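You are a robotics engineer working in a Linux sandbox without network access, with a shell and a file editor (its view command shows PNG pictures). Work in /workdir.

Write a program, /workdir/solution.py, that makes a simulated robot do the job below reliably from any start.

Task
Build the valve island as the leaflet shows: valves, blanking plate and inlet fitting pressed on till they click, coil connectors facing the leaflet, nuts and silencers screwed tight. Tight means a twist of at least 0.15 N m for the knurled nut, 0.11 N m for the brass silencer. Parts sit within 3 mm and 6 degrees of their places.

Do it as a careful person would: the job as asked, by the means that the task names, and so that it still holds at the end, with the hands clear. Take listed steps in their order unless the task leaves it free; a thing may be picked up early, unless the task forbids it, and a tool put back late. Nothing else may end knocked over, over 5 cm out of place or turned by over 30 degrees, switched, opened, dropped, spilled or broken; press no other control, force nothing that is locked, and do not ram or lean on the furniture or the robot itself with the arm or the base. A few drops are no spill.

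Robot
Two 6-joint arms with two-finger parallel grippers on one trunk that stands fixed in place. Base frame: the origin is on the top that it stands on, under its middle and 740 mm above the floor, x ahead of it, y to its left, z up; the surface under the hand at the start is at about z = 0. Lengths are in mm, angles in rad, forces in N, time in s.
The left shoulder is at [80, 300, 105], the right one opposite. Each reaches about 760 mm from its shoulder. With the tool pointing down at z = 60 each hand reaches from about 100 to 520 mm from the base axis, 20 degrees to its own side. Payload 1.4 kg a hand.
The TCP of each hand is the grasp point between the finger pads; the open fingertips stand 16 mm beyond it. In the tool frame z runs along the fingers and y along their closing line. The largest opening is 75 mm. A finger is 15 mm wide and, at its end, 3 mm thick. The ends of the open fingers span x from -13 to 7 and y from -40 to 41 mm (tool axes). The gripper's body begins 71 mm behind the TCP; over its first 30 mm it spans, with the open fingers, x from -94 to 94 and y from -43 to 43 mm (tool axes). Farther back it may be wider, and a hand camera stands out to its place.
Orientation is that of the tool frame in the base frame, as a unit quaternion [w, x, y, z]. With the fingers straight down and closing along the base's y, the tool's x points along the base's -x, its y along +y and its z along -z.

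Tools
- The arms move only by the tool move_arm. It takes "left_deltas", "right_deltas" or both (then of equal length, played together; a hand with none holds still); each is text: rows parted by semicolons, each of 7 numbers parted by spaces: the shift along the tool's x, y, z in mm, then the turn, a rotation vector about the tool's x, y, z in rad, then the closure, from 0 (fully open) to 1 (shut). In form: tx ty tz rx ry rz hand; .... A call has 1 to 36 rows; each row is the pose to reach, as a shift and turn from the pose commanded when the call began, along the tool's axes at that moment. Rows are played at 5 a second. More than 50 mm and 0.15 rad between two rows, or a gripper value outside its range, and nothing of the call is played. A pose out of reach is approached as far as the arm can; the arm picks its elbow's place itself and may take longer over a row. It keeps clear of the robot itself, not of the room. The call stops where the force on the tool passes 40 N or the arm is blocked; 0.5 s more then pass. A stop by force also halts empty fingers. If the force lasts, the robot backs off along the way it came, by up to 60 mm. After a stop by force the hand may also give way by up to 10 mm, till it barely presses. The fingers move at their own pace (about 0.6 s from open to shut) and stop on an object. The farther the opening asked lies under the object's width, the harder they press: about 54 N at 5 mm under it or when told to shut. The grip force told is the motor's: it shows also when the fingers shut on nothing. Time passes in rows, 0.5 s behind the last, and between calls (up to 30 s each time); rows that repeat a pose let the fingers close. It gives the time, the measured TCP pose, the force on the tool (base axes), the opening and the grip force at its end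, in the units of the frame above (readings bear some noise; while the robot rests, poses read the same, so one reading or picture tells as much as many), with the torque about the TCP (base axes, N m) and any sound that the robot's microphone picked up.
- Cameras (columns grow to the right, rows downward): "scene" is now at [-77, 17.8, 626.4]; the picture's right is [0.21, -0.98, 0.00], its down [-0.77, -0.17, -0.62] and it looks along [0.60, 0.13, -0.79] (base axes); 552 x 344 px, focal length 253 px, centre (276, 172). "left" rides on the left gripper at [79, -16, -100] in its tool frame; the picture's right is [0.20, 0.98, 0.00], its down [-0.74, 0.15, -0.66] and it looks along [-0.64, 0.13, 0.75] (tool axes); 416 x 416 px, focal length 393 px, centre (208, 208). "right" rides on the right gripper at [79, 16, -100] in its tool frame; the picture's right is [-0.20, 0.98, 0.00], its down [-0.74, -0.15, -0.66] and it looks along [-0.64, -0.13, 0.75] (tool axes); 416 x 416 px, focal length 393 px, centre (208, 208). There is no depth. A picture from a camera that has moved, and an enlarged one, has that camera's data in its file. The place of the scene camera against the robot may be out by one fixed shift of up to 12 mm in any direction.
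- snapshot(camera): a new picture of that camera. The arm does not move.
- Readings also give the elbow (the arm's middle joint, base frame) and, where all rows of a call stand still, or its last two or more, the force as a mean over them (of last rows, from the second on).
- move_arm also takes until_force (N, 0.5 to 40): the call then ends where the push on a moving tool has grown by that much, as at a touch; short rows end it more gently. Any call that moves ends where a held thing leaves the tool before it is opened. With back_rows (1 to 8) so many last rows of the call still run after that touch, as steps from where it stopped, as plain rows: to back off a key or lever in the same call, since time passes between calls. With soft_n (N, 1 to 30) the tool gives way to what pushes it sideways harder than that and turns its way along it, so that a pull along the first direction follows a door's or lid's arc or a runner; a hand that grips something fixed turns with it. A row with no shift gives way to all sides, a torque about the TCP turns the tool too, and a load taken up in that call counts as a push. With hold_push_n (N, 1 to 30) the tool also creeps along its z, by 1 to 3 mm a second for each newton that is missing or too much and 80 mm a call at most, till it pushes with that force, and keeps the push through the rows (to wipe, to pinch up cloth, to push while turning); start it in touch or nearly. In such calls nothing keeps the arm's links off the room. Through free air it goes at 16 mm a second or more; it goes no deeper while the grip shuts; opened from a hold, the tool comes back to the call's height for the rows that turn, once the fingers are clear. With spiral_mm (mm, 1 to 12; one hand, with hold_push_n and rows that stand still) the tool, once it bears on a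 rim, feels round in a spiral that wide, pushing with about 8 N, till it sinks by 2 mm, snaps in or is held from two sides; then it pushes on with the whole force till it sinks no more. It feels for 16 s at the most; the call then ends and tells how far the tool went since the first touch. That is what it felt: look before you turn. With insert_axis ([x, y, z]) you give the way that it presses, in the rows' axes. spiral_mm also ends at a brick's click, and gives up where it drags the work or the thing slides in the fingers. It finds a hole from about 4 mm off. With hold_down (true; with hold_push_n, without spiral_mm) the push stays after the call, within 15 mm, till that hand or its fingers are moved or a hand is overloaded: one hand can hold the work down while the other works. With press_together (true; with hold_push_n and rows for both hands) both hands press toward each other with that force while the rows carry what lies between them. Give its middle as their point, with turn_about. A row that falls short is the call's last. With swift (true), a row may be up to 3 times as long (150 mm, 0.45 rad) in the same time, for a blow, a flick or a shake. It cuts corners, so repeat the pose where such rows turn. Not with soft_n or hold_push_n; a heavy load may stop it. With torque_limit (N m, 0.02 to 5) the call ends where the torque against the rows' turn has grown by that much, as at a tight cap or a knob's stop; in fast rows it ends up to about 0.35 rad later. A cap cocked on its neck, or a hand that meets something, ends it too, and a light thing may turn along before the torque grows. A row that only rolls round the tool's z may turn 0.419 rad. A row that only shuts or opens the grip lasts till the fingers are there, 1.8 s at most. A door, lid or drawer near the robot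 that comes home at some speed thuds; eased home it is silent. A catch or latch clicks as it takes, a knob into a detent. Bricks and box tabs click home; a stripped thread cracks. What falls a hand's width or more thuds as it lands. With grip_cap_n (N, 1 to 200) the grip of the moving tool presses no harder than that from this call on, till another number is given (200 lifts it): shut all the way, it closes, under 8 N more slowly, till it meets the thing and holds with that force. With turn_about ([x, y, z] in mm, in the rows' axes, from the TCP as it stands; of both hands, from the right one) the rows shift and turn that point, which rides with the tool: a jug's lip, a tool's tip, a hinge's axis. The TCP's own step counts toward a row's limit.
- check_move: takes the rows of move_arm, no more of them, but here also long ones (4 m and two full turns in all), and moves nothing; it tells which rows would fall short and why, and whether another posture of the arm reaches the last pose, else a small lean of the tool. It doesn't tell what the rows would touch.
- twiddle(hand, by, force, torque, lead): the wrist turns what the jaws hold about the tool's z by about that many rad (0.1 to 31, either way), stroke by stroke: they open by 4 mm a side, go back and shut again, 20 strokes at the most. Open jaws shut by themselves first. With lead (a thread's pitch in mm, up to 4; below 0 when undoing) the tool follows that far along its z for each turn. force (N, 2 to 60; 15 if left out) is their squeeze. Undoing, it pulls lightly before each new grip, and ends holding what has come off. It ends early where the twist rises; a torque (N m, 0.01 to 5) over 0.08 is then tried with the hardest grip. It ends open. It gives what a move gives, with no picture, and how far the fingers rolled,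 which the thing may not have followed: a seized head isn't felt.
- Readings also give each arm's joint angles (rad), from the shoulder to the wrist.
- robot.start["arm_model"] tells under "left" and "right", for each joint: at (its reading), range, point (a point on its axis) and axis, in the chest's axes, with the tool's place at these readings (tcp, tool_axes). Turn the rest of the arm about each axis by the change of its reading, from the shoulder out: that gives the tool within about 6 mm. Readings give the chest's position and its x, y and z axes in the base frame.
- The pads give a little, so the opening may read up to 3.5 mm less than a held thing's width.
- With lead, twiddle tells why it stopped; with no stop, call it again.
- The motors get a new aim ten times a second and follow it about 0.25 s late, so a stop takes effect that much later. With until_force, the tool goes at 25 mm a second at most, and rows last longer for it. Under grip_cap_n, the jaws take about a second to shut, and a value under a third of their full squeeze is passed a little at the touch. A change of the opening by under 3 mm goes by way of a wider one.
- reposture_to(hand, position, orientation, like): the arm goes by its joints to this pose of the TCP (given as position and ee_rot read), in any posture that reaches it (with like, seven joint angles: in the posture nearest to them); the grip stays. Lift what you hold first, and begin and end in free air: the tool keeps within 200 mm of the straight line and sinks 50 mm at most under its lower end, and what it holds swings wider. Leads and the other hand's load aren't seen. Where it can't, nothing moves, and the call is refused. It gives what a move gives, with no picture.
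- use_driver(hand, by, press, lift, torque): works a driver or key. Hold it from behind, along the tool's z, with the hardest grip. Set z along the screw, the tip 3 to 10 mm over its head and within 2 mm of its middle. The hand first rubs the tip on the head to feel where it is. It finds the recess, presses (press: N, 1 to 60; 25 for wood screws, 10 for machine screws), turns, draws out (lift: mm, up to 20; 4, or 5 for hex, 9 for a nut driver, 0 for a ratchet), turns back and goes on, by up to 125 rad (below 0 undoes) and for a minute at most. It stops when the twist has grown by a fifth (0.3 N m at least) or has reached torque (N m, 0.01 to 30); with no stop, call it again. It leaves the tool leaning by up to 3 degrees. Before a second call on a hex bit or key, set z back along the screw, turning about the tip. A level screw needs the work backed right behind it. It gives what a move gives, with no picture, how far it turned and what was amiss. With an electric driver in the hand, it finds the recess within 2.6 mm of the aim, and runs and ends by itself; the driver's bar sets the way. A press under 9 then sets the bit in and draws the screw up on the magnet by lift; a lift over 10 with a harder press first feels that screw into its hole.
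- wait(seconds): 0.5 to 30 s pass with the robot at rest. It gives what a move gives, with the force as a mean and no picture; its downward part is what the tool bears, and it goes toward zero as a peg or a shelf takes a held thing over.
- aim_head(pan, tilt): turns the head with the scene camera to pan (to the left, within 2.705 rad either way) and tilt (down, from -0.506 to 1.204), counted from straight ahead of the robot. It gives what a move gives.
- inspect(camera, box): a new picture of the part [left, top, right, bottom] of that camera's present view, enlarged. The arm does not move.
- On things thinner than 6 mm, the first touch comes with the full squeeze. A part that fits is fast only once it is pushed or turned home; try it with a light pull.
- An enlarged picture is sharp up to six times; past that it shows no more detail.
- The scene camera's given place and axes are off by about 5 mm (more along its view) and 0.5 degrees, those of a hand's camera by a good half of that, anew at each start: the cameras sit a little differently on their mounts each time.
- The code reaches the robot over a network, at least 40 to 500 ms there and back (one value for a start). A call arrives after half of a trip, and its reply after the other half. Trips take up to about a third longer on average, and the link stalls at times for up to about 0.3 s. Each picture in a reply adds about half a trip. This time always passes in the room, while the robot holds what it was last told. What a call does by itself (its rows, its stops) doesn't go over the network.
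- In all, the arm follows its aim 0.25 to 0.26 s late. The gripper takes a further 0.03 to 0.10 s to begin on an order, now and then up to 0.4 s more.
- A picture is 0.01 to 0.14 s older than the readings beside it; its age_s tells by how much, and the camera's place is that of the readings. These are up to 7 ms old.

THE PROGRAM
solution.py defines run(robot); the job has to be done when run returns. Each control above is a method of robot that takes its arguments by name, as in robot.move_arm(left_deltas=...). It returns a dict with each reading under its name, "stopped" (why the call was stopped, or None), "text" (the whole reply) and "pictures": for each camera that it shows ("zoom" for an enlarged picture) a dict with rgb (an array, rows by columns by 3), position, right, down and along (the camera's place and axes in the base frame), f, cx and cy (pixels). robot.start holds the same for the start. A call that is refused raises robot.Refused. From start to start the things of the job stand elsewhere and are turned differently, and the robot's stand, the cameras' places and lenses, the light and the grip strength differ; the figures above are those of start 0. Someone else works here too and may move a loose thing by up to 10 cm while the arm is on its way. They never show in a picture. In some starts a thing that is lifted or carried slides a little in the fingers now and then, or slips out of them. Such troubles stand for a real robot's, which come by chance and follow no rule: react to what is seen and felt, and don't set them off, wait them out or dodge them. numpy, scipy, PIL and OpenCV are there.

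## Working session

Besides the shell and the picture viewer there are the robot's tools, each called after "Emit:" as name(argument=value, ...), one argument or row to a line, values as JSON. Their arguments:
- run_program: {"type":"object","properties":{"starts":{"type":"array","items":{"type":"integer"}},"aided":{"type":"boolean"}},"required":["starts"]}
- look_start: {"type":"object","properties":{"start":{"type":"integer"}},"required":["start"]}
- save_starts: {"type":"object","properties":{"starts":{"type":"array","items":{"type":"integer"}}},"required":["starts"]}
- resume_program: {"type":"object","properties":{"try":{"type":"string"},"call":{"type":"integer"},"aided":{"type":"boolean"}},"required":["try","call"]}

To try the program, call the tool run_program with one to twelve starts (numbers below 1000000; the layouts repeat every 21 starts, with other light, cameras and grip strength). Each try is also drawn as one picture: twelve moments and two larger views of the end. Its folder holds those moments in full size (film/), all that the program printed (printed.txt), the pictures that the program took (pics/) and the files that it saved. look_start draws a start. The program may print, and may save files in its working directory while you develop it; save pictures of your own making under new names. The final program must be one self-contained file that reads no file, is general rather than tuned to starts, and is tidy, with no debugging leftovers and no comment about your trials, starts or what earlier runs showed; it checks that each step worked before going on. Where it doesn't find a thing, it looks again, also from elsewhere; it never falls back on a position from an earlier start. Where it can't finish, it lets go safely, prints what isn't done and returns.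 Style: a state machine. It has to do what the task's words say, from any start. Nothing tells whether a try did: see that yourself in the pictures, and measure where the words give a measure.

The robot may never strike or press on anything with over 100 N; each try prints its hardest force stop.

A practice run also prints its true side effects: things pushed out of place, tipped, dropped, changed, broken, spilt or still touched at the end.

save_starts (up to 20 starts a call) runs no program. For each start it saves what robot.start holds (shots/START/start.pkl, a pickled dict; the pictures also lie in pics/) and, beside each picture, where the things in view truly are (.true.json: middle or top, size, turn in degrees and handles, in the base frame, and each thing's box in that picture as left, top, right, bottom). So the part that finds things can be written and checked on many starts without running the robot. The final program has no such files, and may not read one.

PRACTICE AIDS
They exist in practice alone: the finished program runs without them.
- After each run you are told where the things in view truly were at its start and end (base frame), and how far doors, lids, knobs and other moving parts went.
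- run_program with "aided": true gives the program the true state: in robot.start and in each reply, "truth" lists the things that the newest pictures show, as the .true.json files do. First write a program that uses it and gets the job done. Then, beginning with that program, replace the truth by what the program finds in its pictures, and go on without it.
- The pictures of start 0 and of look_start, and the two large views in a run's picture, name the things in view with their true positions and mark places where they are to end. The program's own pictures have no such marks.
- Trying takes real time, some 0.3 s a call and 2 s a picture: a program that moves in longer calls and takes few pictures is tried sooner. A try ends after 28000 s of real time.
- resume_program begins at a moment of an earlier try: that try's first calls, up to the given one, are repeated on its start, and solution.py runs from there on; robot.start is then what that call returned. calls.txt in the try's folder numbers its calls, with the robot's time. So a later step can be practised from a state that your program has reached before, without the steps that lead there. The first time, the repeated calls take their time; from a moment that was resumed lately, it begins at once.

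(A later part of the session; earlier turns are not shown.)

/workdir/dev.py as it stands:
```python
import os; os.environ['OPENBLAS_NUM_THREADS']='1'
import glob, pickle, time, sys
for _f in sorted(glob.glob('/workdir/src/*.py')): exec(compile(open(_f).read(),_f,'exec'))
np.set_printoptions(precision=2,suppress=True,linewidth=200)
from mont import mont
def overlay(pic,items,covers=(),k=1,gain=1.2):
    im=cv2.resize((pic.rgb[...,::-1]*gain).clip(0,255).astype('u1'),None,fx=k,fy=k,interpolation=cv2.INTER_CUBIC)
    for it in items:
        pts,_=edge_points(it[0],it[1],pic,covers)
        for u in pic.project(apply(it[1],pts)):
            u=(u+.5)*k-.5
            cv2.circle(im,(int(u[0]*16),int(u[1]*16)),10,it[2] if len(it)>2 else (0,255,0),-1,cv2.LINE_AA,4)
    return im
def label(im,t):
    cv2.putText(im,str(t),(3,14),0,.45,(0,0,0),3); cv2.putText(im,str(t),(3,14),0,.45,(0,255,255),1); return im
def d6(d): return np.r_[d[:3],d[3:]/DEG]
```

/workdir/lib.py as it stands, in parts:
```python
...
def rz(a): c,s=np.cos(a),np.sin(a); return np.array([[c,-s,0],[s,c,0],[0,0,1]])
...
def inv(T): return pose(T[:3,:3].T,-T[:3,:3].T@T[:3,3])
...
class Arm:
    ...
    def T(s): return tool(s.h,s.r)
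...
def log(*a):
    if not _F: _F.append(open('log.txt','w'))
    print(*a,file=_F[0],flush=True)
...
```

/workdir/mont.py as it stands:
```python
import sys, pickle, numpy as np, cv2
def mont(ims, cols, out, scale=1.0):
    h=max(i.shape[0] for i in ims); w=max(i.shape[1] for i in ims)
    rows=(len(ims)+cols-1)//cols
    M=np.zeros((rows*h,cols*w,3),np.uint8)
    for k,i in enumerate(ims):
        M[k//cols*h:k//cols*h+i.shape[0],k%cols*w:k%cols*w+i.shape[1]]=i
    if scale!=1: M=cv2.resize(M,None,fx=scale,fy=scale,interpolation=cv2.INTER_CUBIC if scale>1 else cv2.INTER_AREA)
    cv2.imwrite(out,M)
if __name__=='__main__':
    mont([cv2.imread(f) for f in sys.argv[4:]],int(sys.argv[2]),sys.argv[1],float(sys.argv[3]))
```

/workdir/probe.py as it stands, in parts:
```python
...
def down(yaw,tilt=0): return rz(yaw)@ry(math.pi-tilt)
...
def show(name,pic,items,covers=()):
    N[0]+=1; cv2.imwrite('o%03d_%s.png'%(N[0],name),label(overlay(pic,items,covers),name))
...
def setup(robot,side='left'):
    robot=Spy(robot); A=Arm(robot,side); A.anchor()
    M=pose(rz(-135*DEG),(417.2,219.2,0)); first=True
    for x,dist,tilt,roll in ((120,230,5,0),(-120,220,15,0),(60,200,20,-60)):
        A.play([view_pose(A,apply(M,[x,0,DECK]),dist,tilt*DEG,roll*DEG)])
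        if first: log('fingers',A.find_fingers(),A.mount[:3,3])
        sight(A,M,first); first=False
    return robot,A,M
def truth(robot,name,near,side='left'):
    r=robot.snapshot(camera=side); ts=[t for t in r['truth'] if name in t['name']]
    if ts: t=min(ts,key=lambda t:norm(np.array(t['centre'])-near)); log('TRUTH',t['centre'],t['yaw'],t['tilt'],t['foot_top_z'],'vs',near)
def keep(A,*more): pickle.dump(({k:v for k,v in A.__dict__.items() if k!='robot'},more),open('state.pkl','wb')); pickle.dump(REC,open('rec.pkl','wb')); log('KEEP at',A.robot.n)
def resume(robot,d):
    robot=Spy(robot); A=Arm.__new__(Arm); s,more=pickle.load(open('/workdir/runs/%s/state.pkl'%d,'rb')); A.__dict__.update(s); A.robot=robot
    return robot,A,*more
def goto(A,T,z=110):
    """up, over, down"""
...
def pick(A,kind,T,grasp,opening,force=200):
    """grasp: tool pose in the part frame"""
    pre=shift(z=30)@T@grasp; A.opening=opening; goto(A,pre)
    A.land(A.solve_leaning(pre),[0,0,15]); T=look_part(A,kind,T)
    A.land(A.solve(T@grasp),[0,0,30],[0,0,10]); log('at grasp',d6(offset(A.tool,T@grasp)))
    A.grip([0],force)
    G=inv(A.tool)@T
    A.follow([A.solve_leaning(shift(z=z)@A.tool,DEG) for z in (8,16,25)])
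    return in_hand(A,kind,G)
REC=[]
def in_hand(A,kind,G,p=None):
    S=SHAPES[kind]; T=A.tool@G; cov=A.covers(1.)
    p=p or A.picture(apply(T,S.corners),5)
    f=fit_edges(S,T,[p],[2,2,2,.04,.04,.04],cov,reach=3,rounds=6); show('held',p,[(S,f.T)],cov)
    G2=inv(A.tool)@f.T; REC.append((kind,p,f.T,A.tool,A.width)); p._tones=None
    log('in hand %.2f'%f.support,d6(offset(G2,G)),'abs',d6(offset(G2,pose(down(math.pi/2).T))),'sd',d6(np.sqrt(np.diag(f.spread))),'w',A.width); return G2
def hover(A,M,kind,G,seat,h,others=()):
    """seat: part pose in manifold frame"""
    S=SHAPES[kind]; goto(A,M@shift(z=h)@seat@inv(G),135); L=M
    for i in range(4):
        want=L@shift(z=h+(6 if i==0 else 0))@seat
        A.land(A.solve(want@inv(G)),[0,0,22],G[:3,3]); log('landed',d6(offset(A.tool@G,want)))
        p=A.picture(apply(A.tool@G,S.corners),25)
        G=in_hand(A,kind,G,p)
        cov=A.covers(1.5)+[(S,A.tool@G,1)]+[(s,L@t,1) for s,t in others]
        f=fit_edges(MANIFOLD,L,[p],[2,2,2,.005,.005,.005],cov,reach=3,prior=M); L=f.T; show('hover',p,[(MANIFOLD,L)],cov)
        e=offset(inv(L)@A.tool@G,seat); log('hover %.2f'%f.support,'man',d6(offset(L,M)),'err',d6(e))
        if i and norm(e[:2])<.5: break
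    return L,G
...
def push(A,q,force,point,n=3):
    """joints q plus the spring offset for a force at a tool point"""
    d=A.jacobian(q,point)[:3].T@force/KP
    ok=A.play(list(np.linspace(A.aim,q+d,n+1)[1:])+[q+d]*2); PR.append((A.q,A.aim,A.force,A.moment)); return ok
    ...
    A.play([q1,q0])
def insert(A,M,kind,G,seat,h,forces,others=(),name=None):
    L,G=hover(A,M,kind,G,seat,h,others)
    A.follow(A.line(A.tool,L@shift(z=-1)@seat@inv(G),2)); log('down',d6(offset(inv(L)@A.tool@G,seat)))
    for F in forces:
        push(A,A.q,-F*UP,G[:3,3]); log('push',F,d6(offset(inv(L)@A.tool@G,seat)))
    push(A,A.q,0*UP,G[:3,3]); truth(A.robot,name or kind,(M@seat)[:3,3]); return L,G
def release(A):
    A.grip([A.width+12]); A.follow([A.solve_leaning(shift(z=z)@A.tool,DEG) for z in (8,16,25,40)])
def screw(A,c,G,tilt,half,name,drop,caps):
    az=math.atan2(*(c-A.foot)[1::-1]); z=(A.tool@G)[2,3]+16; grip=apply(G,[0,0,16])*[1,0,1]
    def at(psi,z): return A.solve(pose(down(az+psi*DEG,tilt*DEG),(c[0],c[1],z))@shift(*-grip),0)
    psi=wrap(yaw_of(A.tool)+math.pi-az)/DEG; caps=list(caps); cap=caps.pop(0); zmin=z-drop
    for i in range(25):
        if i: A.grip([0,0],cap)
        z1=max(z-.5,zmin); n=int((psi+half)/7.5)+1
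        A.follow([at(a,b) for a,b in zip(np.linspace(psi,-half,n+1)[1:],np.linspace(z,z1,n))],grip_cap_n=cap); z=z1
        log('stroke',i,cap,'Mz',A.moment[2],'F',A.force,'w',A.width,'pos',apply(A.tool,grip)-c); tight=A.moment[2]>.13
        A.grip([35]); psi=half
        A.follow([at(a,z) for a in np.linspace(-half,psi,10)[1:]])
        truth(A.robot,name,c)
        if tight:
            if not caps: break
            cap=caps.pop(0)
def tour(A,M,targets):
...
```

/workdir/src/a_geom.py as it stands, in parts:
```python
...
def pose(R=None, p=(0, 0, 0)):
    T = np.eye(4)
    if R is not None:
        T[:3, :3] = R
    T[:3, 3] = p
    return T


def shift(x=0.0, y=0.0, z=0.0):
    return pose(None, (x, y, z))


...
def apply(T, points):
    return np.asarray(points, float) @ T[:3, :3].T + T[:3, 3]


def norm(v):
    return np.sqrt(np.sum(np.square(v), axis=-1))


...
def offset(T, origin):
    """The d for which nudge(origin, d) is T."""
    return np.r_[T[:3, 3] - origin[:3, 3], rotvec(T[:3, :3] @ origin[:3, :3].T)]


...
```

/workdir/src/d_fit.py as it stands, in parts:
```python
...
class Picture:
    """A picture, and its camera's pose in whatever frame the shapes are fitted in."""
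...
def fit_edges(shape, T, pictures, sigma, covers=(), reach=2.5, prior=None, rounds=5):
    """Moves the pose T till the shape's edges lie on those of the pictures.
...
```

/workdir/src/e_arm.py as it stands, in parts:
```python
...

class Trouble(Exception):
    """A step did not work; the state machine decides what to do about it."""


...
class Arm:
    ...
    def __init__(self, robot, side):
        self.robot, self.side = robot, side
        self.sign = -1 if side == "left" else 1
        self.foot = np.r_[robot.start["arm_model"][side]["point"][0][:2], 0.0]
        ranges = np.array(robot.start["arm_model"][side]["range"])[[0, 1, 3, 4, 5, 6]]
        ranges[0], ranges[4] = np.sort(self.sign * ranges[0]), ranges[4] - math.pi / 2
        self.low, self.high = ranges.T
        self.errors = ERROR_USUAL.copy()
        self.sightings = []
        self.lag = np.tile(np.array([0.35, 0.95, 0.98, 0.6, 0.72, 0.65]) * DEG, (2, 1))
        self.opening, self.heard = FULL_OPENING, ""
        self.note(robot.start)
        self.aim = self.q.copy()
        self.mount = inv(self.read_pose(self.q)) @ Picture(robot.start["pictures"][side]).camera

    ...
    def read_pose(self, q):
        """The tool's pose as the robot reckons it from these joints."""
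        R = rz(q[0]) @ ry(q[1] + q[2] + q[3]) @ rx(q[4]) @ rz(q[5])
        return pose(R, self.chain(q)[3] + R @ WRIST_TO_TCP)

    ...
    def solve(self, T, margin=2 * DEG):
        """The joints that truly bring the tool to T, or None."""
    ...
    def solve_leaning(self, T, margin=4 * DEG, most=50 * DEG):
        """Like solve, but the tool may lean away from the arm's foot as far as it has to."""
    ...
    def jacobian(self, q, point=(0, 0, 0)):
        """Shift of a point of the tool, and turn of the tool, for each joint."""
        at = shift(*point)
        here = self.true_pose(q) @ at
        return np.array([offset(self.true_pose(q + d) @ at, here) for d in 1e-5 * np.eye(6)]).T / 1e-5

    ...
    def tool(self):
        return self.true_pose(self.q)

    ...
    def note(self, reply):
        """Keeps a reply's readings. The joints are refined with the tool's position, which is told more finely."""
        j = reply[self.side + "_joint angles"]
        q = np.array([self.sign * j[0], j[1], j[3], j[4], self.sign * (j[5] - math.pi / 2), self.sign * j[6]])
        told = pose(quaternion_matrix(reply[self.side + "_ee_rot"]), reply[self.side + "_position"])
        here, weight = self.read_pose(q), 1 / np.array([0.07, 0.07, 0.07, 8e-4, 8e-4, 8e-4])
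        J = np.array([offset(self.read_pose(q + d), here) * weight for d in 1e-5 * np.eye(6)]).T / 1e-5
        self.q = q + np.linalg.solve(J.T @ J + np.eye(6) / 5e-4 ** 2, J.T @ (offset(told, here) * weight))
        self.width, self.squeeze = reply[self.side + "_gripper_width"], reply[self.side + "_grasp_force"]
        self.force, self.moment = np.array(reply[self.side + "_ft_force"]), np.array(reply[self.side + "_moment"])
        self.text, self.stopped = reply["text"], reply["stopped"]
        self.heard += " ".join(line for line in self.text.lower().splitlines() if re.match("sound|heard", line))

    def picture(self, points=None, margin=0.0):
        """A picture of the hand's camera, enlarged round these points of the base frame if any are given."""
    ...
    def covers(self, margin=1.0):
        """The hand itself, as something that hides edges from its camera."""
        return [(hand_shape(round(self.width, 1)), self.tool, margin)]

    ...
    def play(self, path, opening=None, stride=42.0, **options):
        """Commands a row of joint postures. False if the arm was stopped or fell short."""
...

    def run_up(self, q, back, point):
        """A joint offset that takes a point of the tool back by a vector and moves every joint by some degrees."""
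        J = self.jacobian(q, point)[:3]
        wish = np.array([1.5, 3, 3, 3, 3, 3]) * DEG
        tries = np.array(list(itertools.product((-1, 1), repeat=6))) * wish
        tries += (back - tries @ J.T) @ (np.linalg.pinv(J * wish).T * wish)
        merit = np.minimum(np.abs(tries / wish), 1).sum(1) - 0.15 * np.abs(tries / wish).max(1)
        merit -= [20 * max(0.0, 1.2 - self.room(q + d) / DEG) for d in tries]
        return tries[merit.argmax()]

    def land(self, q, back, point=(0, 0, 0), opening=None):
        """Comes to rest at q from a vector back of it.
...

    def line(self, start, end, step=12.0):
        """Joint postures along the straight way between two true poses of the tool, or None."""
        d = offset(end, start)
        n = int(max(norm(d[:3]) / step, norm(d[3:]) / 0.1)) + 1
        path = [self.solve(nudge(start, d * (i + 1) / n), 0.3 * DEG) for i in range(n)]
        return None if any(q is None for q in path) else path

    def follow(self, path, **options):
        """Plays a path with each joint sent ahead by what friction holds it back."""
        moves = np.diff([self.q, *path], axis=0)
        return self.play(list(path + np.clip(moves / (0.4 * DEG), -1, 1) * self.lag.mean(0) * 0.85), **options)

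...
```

View /workdir/tmp/a.png

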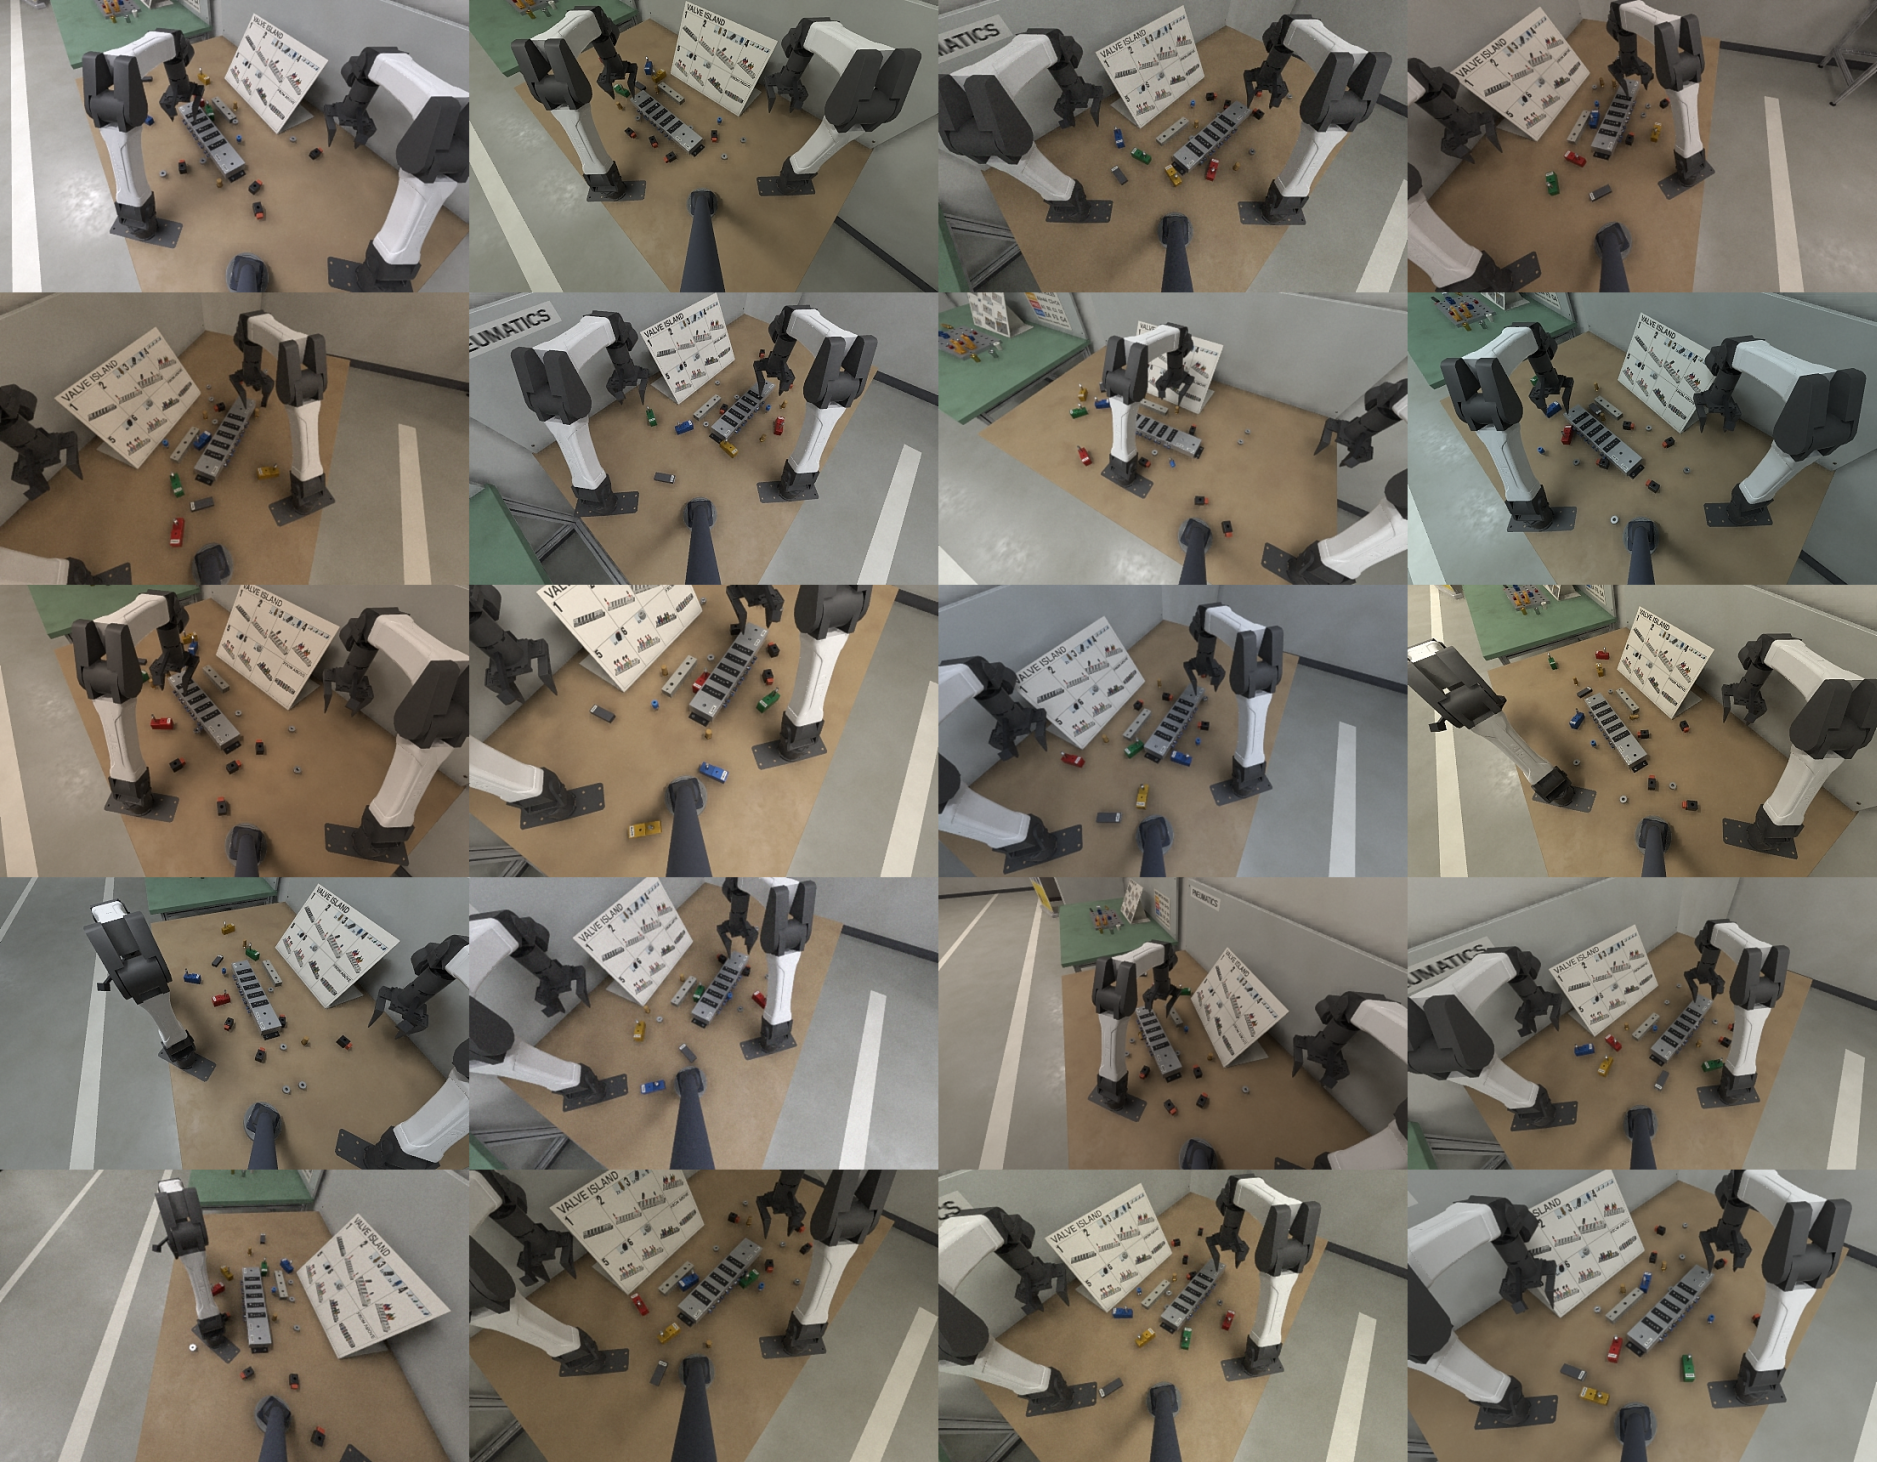

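```bash
cd /workdir; python3 - <<'EOF'
s=open('src/e_arm.py').read()
a=s.index('    def run_up('); b=s.index('    def line(')
s=s[:a]+'''    def settle(self, T, point=(0, 0, 0), across=0.4, along=1.0, turn=1.0 * DEG):
        """Brings a point of the tool to where the pose T has it, within so much across and along the vertical.

        Friction holds a joint against small commands, so it is tapped along by short pulses, and only as many
        joints as the remaining miss needs are moved.
        """
        boost = np.ones(6)
        for _ in range(16):
            miss = offset(T @ shift(*point), self.tool @ shift(*point))
            sideways = 0 if norm(miss[:2]) > 1.0 or norm(miss[3:]) > 0.7 * turn else 4
            if norm(miss[3:]) > turn:
                joints = [0, 1, 2, 3, 4, 5]
            elif abs(miss[2]) > along:
                joints = [sideways, 1, 3]
            elif norm(miss[:2]) > across:
                joints = [sideways, 3]
            else:
                return True
            q, step = self.q, np.zeros(6)
            J = self.jacobian(q, point)[:len(joints), joints]
            step[joints] = np.linalg.lstsq(J, miss[:len(joints)], rcond=None)[0]
            step *= min(1.0, 2.5 * DEG / np.abs(step).max())
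            size = np.abs(step)
            kick = (PULSE_FLOOR * boost * (size > 0.03 * DEG) + PULSE_GAIN * size).clip(0, size + PULSE_FLOOR * 2.4)
            if not self.play([q + np.sign(step) * kick, q + step]):
                return False
            short = (size - (self.q - q) * np.sign(step)) * (size > 0.03 * DEG)
            boost = (boost + (short / (size + 0.1 * DEG)).clip(-1, 1) * 0.22).clip(0.6, 1.8)
        return False

'''+s[b:]
s=s.replace('''        self.lag = np.tile(np.array([0.35, 0.95, 0.98, 0.6, 0.72, 0.65]) * DEG, (2, 1))\n''','')
s=s.replace('self.lag.mean(0) * 0.85','FRICTION_LAG * 0.85')
s=s.replace('''

class Trouble''','''
# The joints are springs (N mm per rad) with friction: they stop short of their aim, and a pulse must pass a floor.
STIFFNESS = np.array([80, 80, 80, 40, 10, 6]) * 1000.0
FRICTION_LAG = np.array([0.33, 0.95, 1.0, 0.62, 0.62, 0.65]) * DEG
PULSE_FLOOR, PULSE_GAIN = np.array([0.5, 1.6, 1.3, 0.8, 0.85, 0.85]) * DEG, np.array([1.3, 1.8, 1.5, 1.9, 2.2, 2.1])


class Trouble''')
s=s.replace('''re.match("sound|heard", line)''','''line.startswith("heard")''')
open('src/e_arm.py','w').write(s)
s=open('probe.py').read()
s=s.replace("A.land(A.solve_leaning(pre),[0,0,15]);","A.follow([A.solve_leaning(pre)]);")
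s=s.replace("A.land(A.solve(T@grasp),[0,0,30],[0,0,10]);","A.follow(A.line(A.tool,shift(z=1)@T@grasp,6)); settle(A,T@grasp,[0,0,10],1,1.2,1.5*DEG);")
a=s.index('def hover'); b=s.index('KP=')
s=s[:a]+'''def settle(A,T,pt,*a):
    n=A.robot.n; ok=A.settle(T,pt,*a); log('settle',ok,A.robot.n-n,d6(offset(A.tool@shift(*pt),T@shift(*pt))))
def hover(A,M,kind,G,seat,h,others=()):
    S=SHAPES[kind]; goto(A,M@shift(z=h)@seat@inv(G),135); L=M
    A.follow([A.solve(L@shift(z=h+z)@seat@inv(G)) for z in (20,12,5)])
    for i in range(2):
        p=A.picture(apply(A.tool@G,S.corners),8)
        G=in_hand(A,kind,G,p); p=A.picture()
        cov=A.covers(1.5)+[(S,A.tool@G,1)]+[(s,L@t,1) for s,t in others]
        f=fit_edges(MANIFOLD,L,[p],[2,2,2,.005,.005,.005],cov,reach=5,prior=M,rounds=7); L=f.T; show('hover',p,[(MANIFOLD,L)]+[(s,L@t) for s,t in others],cov[:2])
        e=offset(inv(L)@A.tool@G,seat); log('hover %.2f'%f.support,'man',d6(offset(L,M)),'err',d6(e))
        settle(A,L@shift(z=h-i)@seat@inv(G),G[:3,3])
    return L,G
'''+s[b:]
a=s.index('def insert'); b=s.index('def release')
s=s[:a]+'''def insert(A,M,kind,G,seat,h,forces,others=(),name=None):
    L,G=hover(A,M,kind,G,seat,h,others); A.heard=''
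    e=np.eye(6)[1]; k=-1/A.jacobian(A.q,G[:3,3])[2,1]
    A.play([A.q+e*(DEG+k*z) for z in (2,4,6,8,10)]); log('dip',d6(offset(inv(L)@A.tool@G,seat)))
    if h>15: A.follow(A.line(A.tool,L@shift(z=-1)@seat@inv(G),3)); log('down',d6(offset(inv(L)@A.tool@G,seat)))
    for F in forces:
        if 'snap' in A.heard: break
        push(A,A.q,-F*UP,G[:3,3]); log('push',F,d6(offset(inv(L)@A.tool@G,seat)))
    push(A,A.q,0*UP,G[:3,3]); truth(A.robot,name or kind,(M@seat)[:3,3]); return L,G
'''+s[b:]
s=s.replace("tight=A.moment[2]>.13","tight=A.moment[2]>.13; assert A.width>10")
open('probe.py','w').write(s)
EOF
cat > solution.py <<'EOF'
import sys; sys.path.insert(0,'/workdir')
from probe import *
def run(robot):
    robot,A,M=setup(robot)
    G=pick(A,'red',pose(rz(-131*DEG),(332,321,0)),pose(down(90*DEG,12*DEG),(0,-5,23)),44)
    seat=shift(STATIONS[2],0,DECK)
    insert(A,M,'red',G,seat,10.5,(3,6,10)); release(A); others=[(SHAPES['red'],seat)]
    A.opening=75; tour(A,M,[('valve',[STATIONS[2],5,72],42)]); os.rename('tour.pkl','tour0.pkl')
    G=pick(A,'coil',pose(rz(-86*DEG),(189,86,0)),pose(down(90*DEG,18*DEG),(0,-7,22)),44)
    s2=seat@shift(0,26,28)
    insert(A,M,'coil',G,s2,41.5,(2,),others); release(A); others+=[(SHAPES['coil'],s2)]
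    truth(robot,'coil',(M@s2)[:3,3])
    G=pick(A,'nut',pose(rz(-140*DEG),(252,28,0)),pose(down(90*DEG,15*DEG),(0,-2,19)),44)
    s3=seat@shift(0,20,56)
    L,G=insert(A,M,'nut',G,s3,13.5,(3,),others)
    keep(A,M,L,G,s3)
    screw(A,(L@s3)[:3,3],G,15,75,'nut',4,(20,30,40,200)); release(A)
    truth(robot,'coil',(M@s2)[:3,3])
    A.opening=75
    tour(A,M,[('valve',[STATIONS[2],20,88],32)])
    pickle.dump(REC,open('rec.pkl','wb'))
EOF
```

```text
(no output)
```

Emit:
run_program(
  starts=[33],
  aided=true,
)

```text
start 33: the program crashed; ended at 180 s after 143 calls; force stops 0; side effects: vi nut3 is still touched; picture: runs/023_start33/film.png
truly, at the start (base frame, mm): solenoid coil middle [189.0, 86.0, 14.0], turned -86.0 degrees; solenoid coil middle [243.0, 239.0, 14.0], turned 96.0 degrees; solenoid coil middle [351.0, 70.0, 14.0], turned -71.0 degrees; solenoid coil middle [365.0, -156.0, 14.0], turned 155.0 degrees; blue valve middle [379.0, 493.0, 33.0], turned 15.0 degrees; knurled nut middle [120.0, -30.0, 8.0], turned -1.0 degrees; red valve middle [332.0, 321.0, 33.0], turned -131.0 degrees; knurled nut middle [479.0, 166.0, 8.0], turned -68.0 degrees; green valve middle [651.0, 332.0, 33.0], turned -19.0 degrees; knurled nut middle [155.0, -70.0, 8.0], turned 25.0 degrees; yellow valve middle [780.0, 536.0, 33.0], turned 60.0 degrees; knurled nut middle [252.0, 28.0, 8.0], turned -178.0 degrees; brass silencer middle [699.0, 397.0, 22.0], turned -70.0 degrees; brass silencer middle [303.0, -30.0, 22.0], turned -172.0 degrees; blue inlet fitting middle [472.0, 387.0, 20.0], turned 91.0 degrees; blanking plate middle [538.0, 460.0, 8.0], turned 92.0 degrees
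truly, at the end (base frame, mm): solenoid coil middle [440.0, 242.0, 96.0], turned -145.0 degrees; solenoid coil middle [243.0, 239.0, 14.0], turned 96.0 degrees; solenoid coil middle [351.0, 70.0, 14.0], turned -71.0 degrees; solenoid coil middle [365.0, -156.0, 14.0], turned 155.0 degrees; knurled nut middle [120.0, -30.0, 8.0], turned -1.0 degrees; red valve middle [433.0, 235.0, 73.0], turned -135.0 degrees; knurled nut middle [479.0, 166.0, 8.0], turned -68.0 degrees; green valve middle [651.0, 332.0, 33.0], turned -19.0 degrees; knurled nut middle [155.0, -70.0, 8.0], turned 25.0 degrees; yellow valve middle [780.0, 536.0, 33.0], turned 60.0 degrees; knurled nut middle [452.0, 215.0, 114.0], turned -172.0 degrees; brass silencer middle [699.0, 397.0, 22.0], turned -70.0 degrees; brass silencer middle [303.0, -30.0, 22.0], turned -172.0 degrees; blue inlet fitting middle [472.0, 387.0, 20.0], turned 91.0 degrees; blanking plate middle [538.0, 460.0, 8.0], turned 92.0 degrees; leaflet middle [703.0, 36.0, 133.0], turned -131.0 degrees
Traceback (most recent call last):
  File "solution.py", line 17, in run
    screw(A,(L@s3)[:3,3],G,15,75,'nut',4,(20,30,40,200)); release(A)
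    ~~~~~^^^^^^^^^^^^^^^^^^^^^^^^^^^^^^^^^^^^^^^^^^^^^^^
  File "/workdir/probe.py", line 135, in screw
    A.follow([at(a,b) for a,b in zip(np.linspace(psi,-half,n+1)[1:],np.linspace(z,z1,n))],grip_cap_n=cap); z=z1
    ~~~~~~~~^^^^^^^^^^^^^^^^^^^^^^^^^^^^^^^^^^^^^^^^^^^^^^^^^^^^^^^^^^^^^^^^^^^^^^^^^^^^^^^^^^^^^^^^^^^^^
  File "/workdir/src/e_arm.py", line 274, in follow
    moves = np.diff([self.q, *path], axis=0)
ValueError: setting an array element with a sequence. The requested array has an inhomogeneous shape after 1 dimensions. The detected shape was (7,) + inhomogeneous part.
```

```bash
cd /workdir; d=$(ls -d runs/*|tail -1); grep -v "^   #.*[0-9] $" $d/log.txt | tail -n +8 | sed 's/  */ /g; s/0\./\./g; s/\(\.[0-9][0-9]\)[0-9]/\1/g; s/ vs .*//; s/ sd .*//' | cut -c1-130
```

```text
look red .39 .55 [ 2.90 2.95 -.13 .18 -.13 2.36]
settle True 1 [ .78 -.43 .47 .15 -.20 -.49 ]
at grasp [ .75 -.44 .46 .15 -.20 -.49 ]
in hand .70 [ .12 -.82 -1.40 1.03 .06 .87 ] abs [ .96 -.55 22.38 .99 12.13 .45]
in hand .64 [ . .05 -.06 -.10 -.14 .04] abs [ .96 -.50 22.32 .88 11.98 .48]
hover .99 man [-1.09 -.15 .57 .16 .52 .82] err [ 2.08 -1.11 16.14 .49 .00 -1.08]
settle True 11 [-.16 .07 -.47 .20 -.09 .22]
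in hand .61 [ .56 .01 .25 -.00 .78 -.05] abs [ 1.52 -.49 22.58 .89 12.77 .42]
hover .98 man [ .54 -1.07 -.00 .02 .19 .77] err [ .42 -2.22 1.18 -1.18 .06 .34]
settle True 6 [-.2 -.01 -.93 -.00 -.03 .03]
dip [ .25 -.92 1.58 -1.09 -.28 -.03]
push 3 [ .15 -1.11 1.60 -1.13 -.29 -.02 ]
push 6 [-.05 -1.47 1.55 -1.15 -.33 .06]
push 10 [ .49 -1.33 1.55 -1.25 -.40 -.03]
TRUTH [433.0, 235.0, 73.0] -135.0 0 [4.0, 107.0]
look coil .54 .68 [-.37 1.94 -2.74 .40 -.06 .99]
settle True 6 [ .57 .30 .15 -.35 .61 .16]
at grasp [ .67 .35 .19 -.35 .61 .16]
in hand .78 [-4.41 .49 .97 .34 -1.07 -.90] abs [-3.54 .44 24.00 .14 16.30 -.61]
in hand .73 [ .01 .03 .07 -.08 .05 -.03] abs [-3.53 .48 24.08 .07 16.36 -.65]
hover .99 man [-3.63 -.42 .31 -.21 .51 .77] err [-1.79 -1.67 46.22 -.65 .52 .07]
settle True 6 [-.01 -.26 -.92 -.16 -.37 -.09]
in hand .74 [-.02 .05 .02 -.12 .00 -.05] abs [-3.55 .54 24.10 -.05 16.36 -.72]
hover 1.00 man [-.84 .08 .41 -.14 .32 .79] err [ 2.11 -1.27 4.32 .29 .07 -.02]
settle True 4 [-.03 -.00 .20 -.32 -.64 .12]
dip [-.27 .12 35.21 -.03 -.25 .15]
down [ .20 1.59 35.12 3.27 1.96 .04]
push 2 [ .10 1.72 35.40 3.51 2.11 .04]
TRUTH [449.0, 219.0, 12.0] -136.0 3 [105.0, 135.0]
TRUTH [44.0, 24.0, 96.0] -154.0 90 [74.0, 118.0]
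look nut .47 .96 [-5.31 1.30 .67 .33 .55 -.13]
settle True 1 [ .67 -.44 .98 -.08 -.05 -.28]
at grasp [ .68 -.42 .98 -.08 -.05 -.28]
in hand .40 [-.17 .46 .01 -.14 2.05 .05 ] abs [ 3.92 -.00 19.58 -.20 17.19 -.17]
in hand .47 [-.09 .43 .13 .55 -.11 .06] abs [ 3.83 .42 19.71 .34 17.07 -.03]
hover .94 man [-3.97 -.78 .23 -.10 .44 .70] err [-1.64 -.82 18.82 -.18 -.14 -.39 ]
settle True 3 [-.22 .12 -.10 -.06 .13 -.20]
in hand .55 [-.69 .22 .71 -.10 -.74 .13 ] abs [ 3.14 .65 2.42 .22 16.33 .08]
hover .94 man [-.79 -.74 .41 -.15 .29 .65] err [ 1.93 -1.36 12.63 .53 -.07 -.24]
settle True 2 [-.13 -.11 .41 -.55 -.80 -.04]
dip [ .54 .41 9.95 .42 -.08 -.11]
push 3 [ .70 .25 9.80 .42 -.08 -.11]
TRUTH [452.0, 215.0, 114.0] -172.0 2 [106.0, 123.0]
KEEP at 143
```

```bash
cd /workdir; d=runs/023_start33; tail -32 $d/calls.txt | cut -c1-120; for f in $(ls $d/pics/*.json | grep -v true | tail -9); do echo $f $(cat $f | tr -d ' \n' | cut -c1-260); done
```

```text
112 138.4 s move_arm
113 140.2 s move_arm
114 143.6 s move_arm
115 145.4 s move_arm
116 147.2 s move_arm
117 147.5 s snapshot
118 148.9 s move_arm
119 150.6 s move_arm
120 150.9 s snapshot
121 153.4 s move_arm
122 154.7 s move_arm
123 154.9 s inspect
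124 156.9 s move_arm
125 158.2 s move_arm
126 159.7 s move_arm
127 161.1 s move_arm
128 161.4 s inspect
129 164.2 s move_arm
130 165.6 s move_arm
131 165.8 s inspect
132 166.3 s snapshot
133 167.7 s move_arm
134 168.9 s move_arm
135 170.2 s move_arm
136 170.5 s inspect
137 171.0 s snapshot
138 172.4 s move_arm
139 173.6 s move_arm
140 175.4 s move_arm
141 177.2 s move_arm
142 179.1 s move_arm
143 179.3 s snapshot
runs/023_start33/pics/139_left.json {"position":[361.6,290.3,196.8],"right":[0.5406,0.8363,-0.0916],"down":[0.5251,-0.2503,0.8134],"along":[0.6573,-0.4878,-0.5744],"f":392.9,"cx":208.0,"cy":208.0,"age_s":0.033}
runs/023_start33/pics/142_left.json {"position":[361.1,290.9,236.5],"right":[0.5411,0.8361,-0.0908],"down":[0.5243,-0.2509,0.8137],"along":[0.6575,-0.4879,-0.5741],"f":392.9,"cx":208.0,"cy":208.0,"age_s":0.032}
runs/023_start33/pics/146_zoom.json {"position":[186.8,113.1,132.0],"right":[0.616,0.7871,-0.032],"down":[0.5348,-0.388,0.7506],"along":[0.5784,-0.4796,-0.6599],"f":1228.9,"cx":197.1,"cy":441.0,"age_s":0.02}
runs/023_start33/pics/151_zoom.json {"position":[184.3,114.6,128.7],"right":[0.6166,0.7865,-0.0343],"down":[0.5396,-0.3904,0.7459],"along":[0.5733,-0.4784,-0.6652],"f":1618.2,"cx":201.8,"cy":378.9,"age_s":0.033}
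runs/023_start33/pics/155_zoom.json {"position":[367.5,288.9,213.8],"right":[0.5316,0.8395,-0.1127],"down":[0.5721,-0.2577,0.7786],"along":[0.6247,-0.4784,-0.6173],"f":1385.1,"cx":197.4,"cy":352.5,"age_s":0.036}
runs/023_start33/pics/156_left.json {"position":[367.7,288.9,213.7],"right":[0.5317,0.8394,-0.1124],"down":[0.5715,-0.2576,0.7791],"along":[0.6251,-0.4785,-0.6167],"f":392.9,"cx":208.0,"cy":208.0,"age_s":0.042}
runs/023_start33/pics/160_zoom.json {"position":[365.0,287.5,208.9],"right":[0.5278,0.8415,-0.1149],"down":[0.5772,-0.256,0.7755],"along":[0.6232,-0.4756,-0.6209],"f":1396.9,"cx":192.0,"cy":352.0,"age_s":0.037}
runs/023_start33/pics/161_left.json {"position":[365.0,287.5,208.9],"right":[0.5278,0.8415,-0.1149],"down":[0.5771,-0.256,0.7755],"along":[0.6232,-0.4757,-0.6208],"f":392.9,"cx":208.0,"cy":208.0,"age_s":0.043}
runs/023_start33/pics/168_left.json {"position":[367.1,287.4,205.8],"right":[0.5269,0.8421,-0.1146],"down":[0.5771,-0.2554,0.7757],"along":[0.624,-0.4749,-0.6206],"f":392.9,"cx":208.0,"cy":208.0,"age_s":0.021}
```

```bash
cd /workdir; cat > t9.py <<'EOF'
from probe import *
import json
d='runs/023_start33'
_,A,M,L,G,s3=resume(None,d[5:])
R=pickle.load(open(d+'/rec.pkl','rb'))
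J=[json.load(open(f)) for f in sorted(glob.glob(d+'/pics/*zoom.json'))]
for kind,p,T,tool,w in R:
    j=[j for j in J if abs(j['f']-p.f)<.06 and abs(j['cx']-.5-p.middle[0])<.06 and abs(j['cy']-.5-p.middle[1])<.06][0]
    C=Picture({**j,'rgb':p.rgb}).camera
    print(kind,(inv(A.read_pose(A.solve(tool,-1)))@C)[:3,3],A.solve(tool,-1)/DEG)
EOF
python3 t9.py; d=runs/023_start33; python3 mont.py tmp/a.png 6 .75 $(ls $d/o*.png | tail -12)
```

```text
red [  79.71   -17.562 -101.506] [  4.002   7.401 115.132  55.328   8.32   41.806]
red [ 78.698 -16.274 -99.4  ] [-9.617 27.394 80.926 68.132  6.714 33.895]
red [  79.004  -16.852 -100.641] [-9.683 28.314 80.95  67.411  5.983 32.622]
coil [  79.522  -15.068 -101.291] [-55.882  -3.112 126.287  54.718 -15.054 -60.489]
coil [  78.15   -16.018 -100.264] [-9.767 29.491 64.689 79.6    8.992 33.399]
coil [  78.994  -17.075 -100.606] [-9.72  28.478 67.631 77.028  9.912 33.39 ]
nut [  80.139  -16.726 -101.721] [-51.025  14.429 107.283  50.365   0.228  -1.386]
nut [ 78.095 -16.371 -99.932] [-9.688 29.004 65.894 78.093  9.9   33.122]
nut [  78.979  -17.018 -100.87 ] [-9.906 28.453 67.993 76.373  9.867 32.71 ]
```

View /workdir/tmp/a.png

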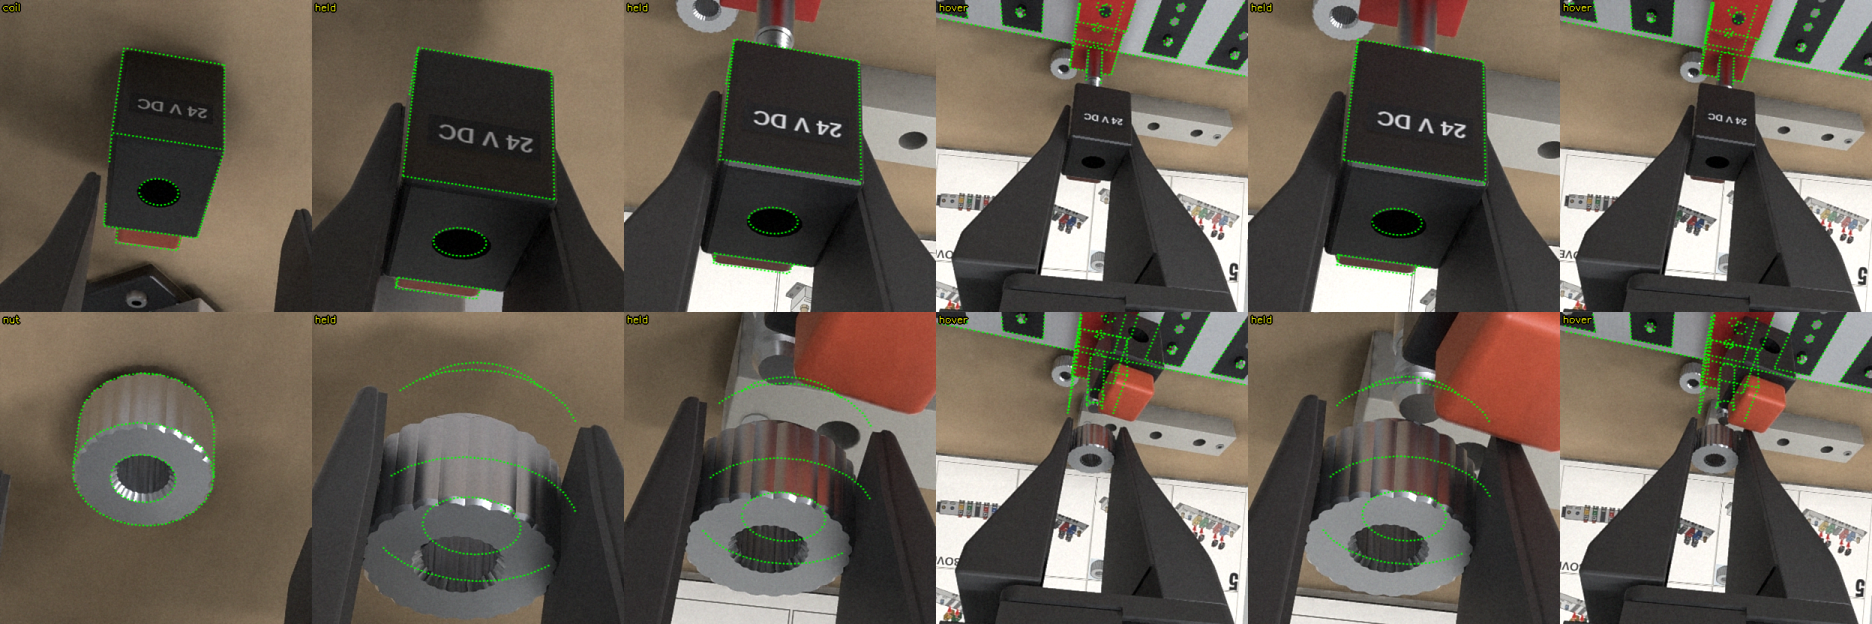

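```bash
cd /workdir; cat > t9.py <<'EOF'
from probe import *
a=pickle.load(open('runs/023_start33/tour0.pkl','rb')); b=[t for t in pickle.load(open('runs/020_start33/tour.pkl','rb')) if t[0]=='ends']
print(len(a),len(b))
mont([(t[3].rgb[...,::-1]*1.25).clip(0,255).astype('u1') for t in a[1:5]+b[1:5]],4,'tmp/a.png')
EOF
python3 t9.py
```

```text
7 7
```

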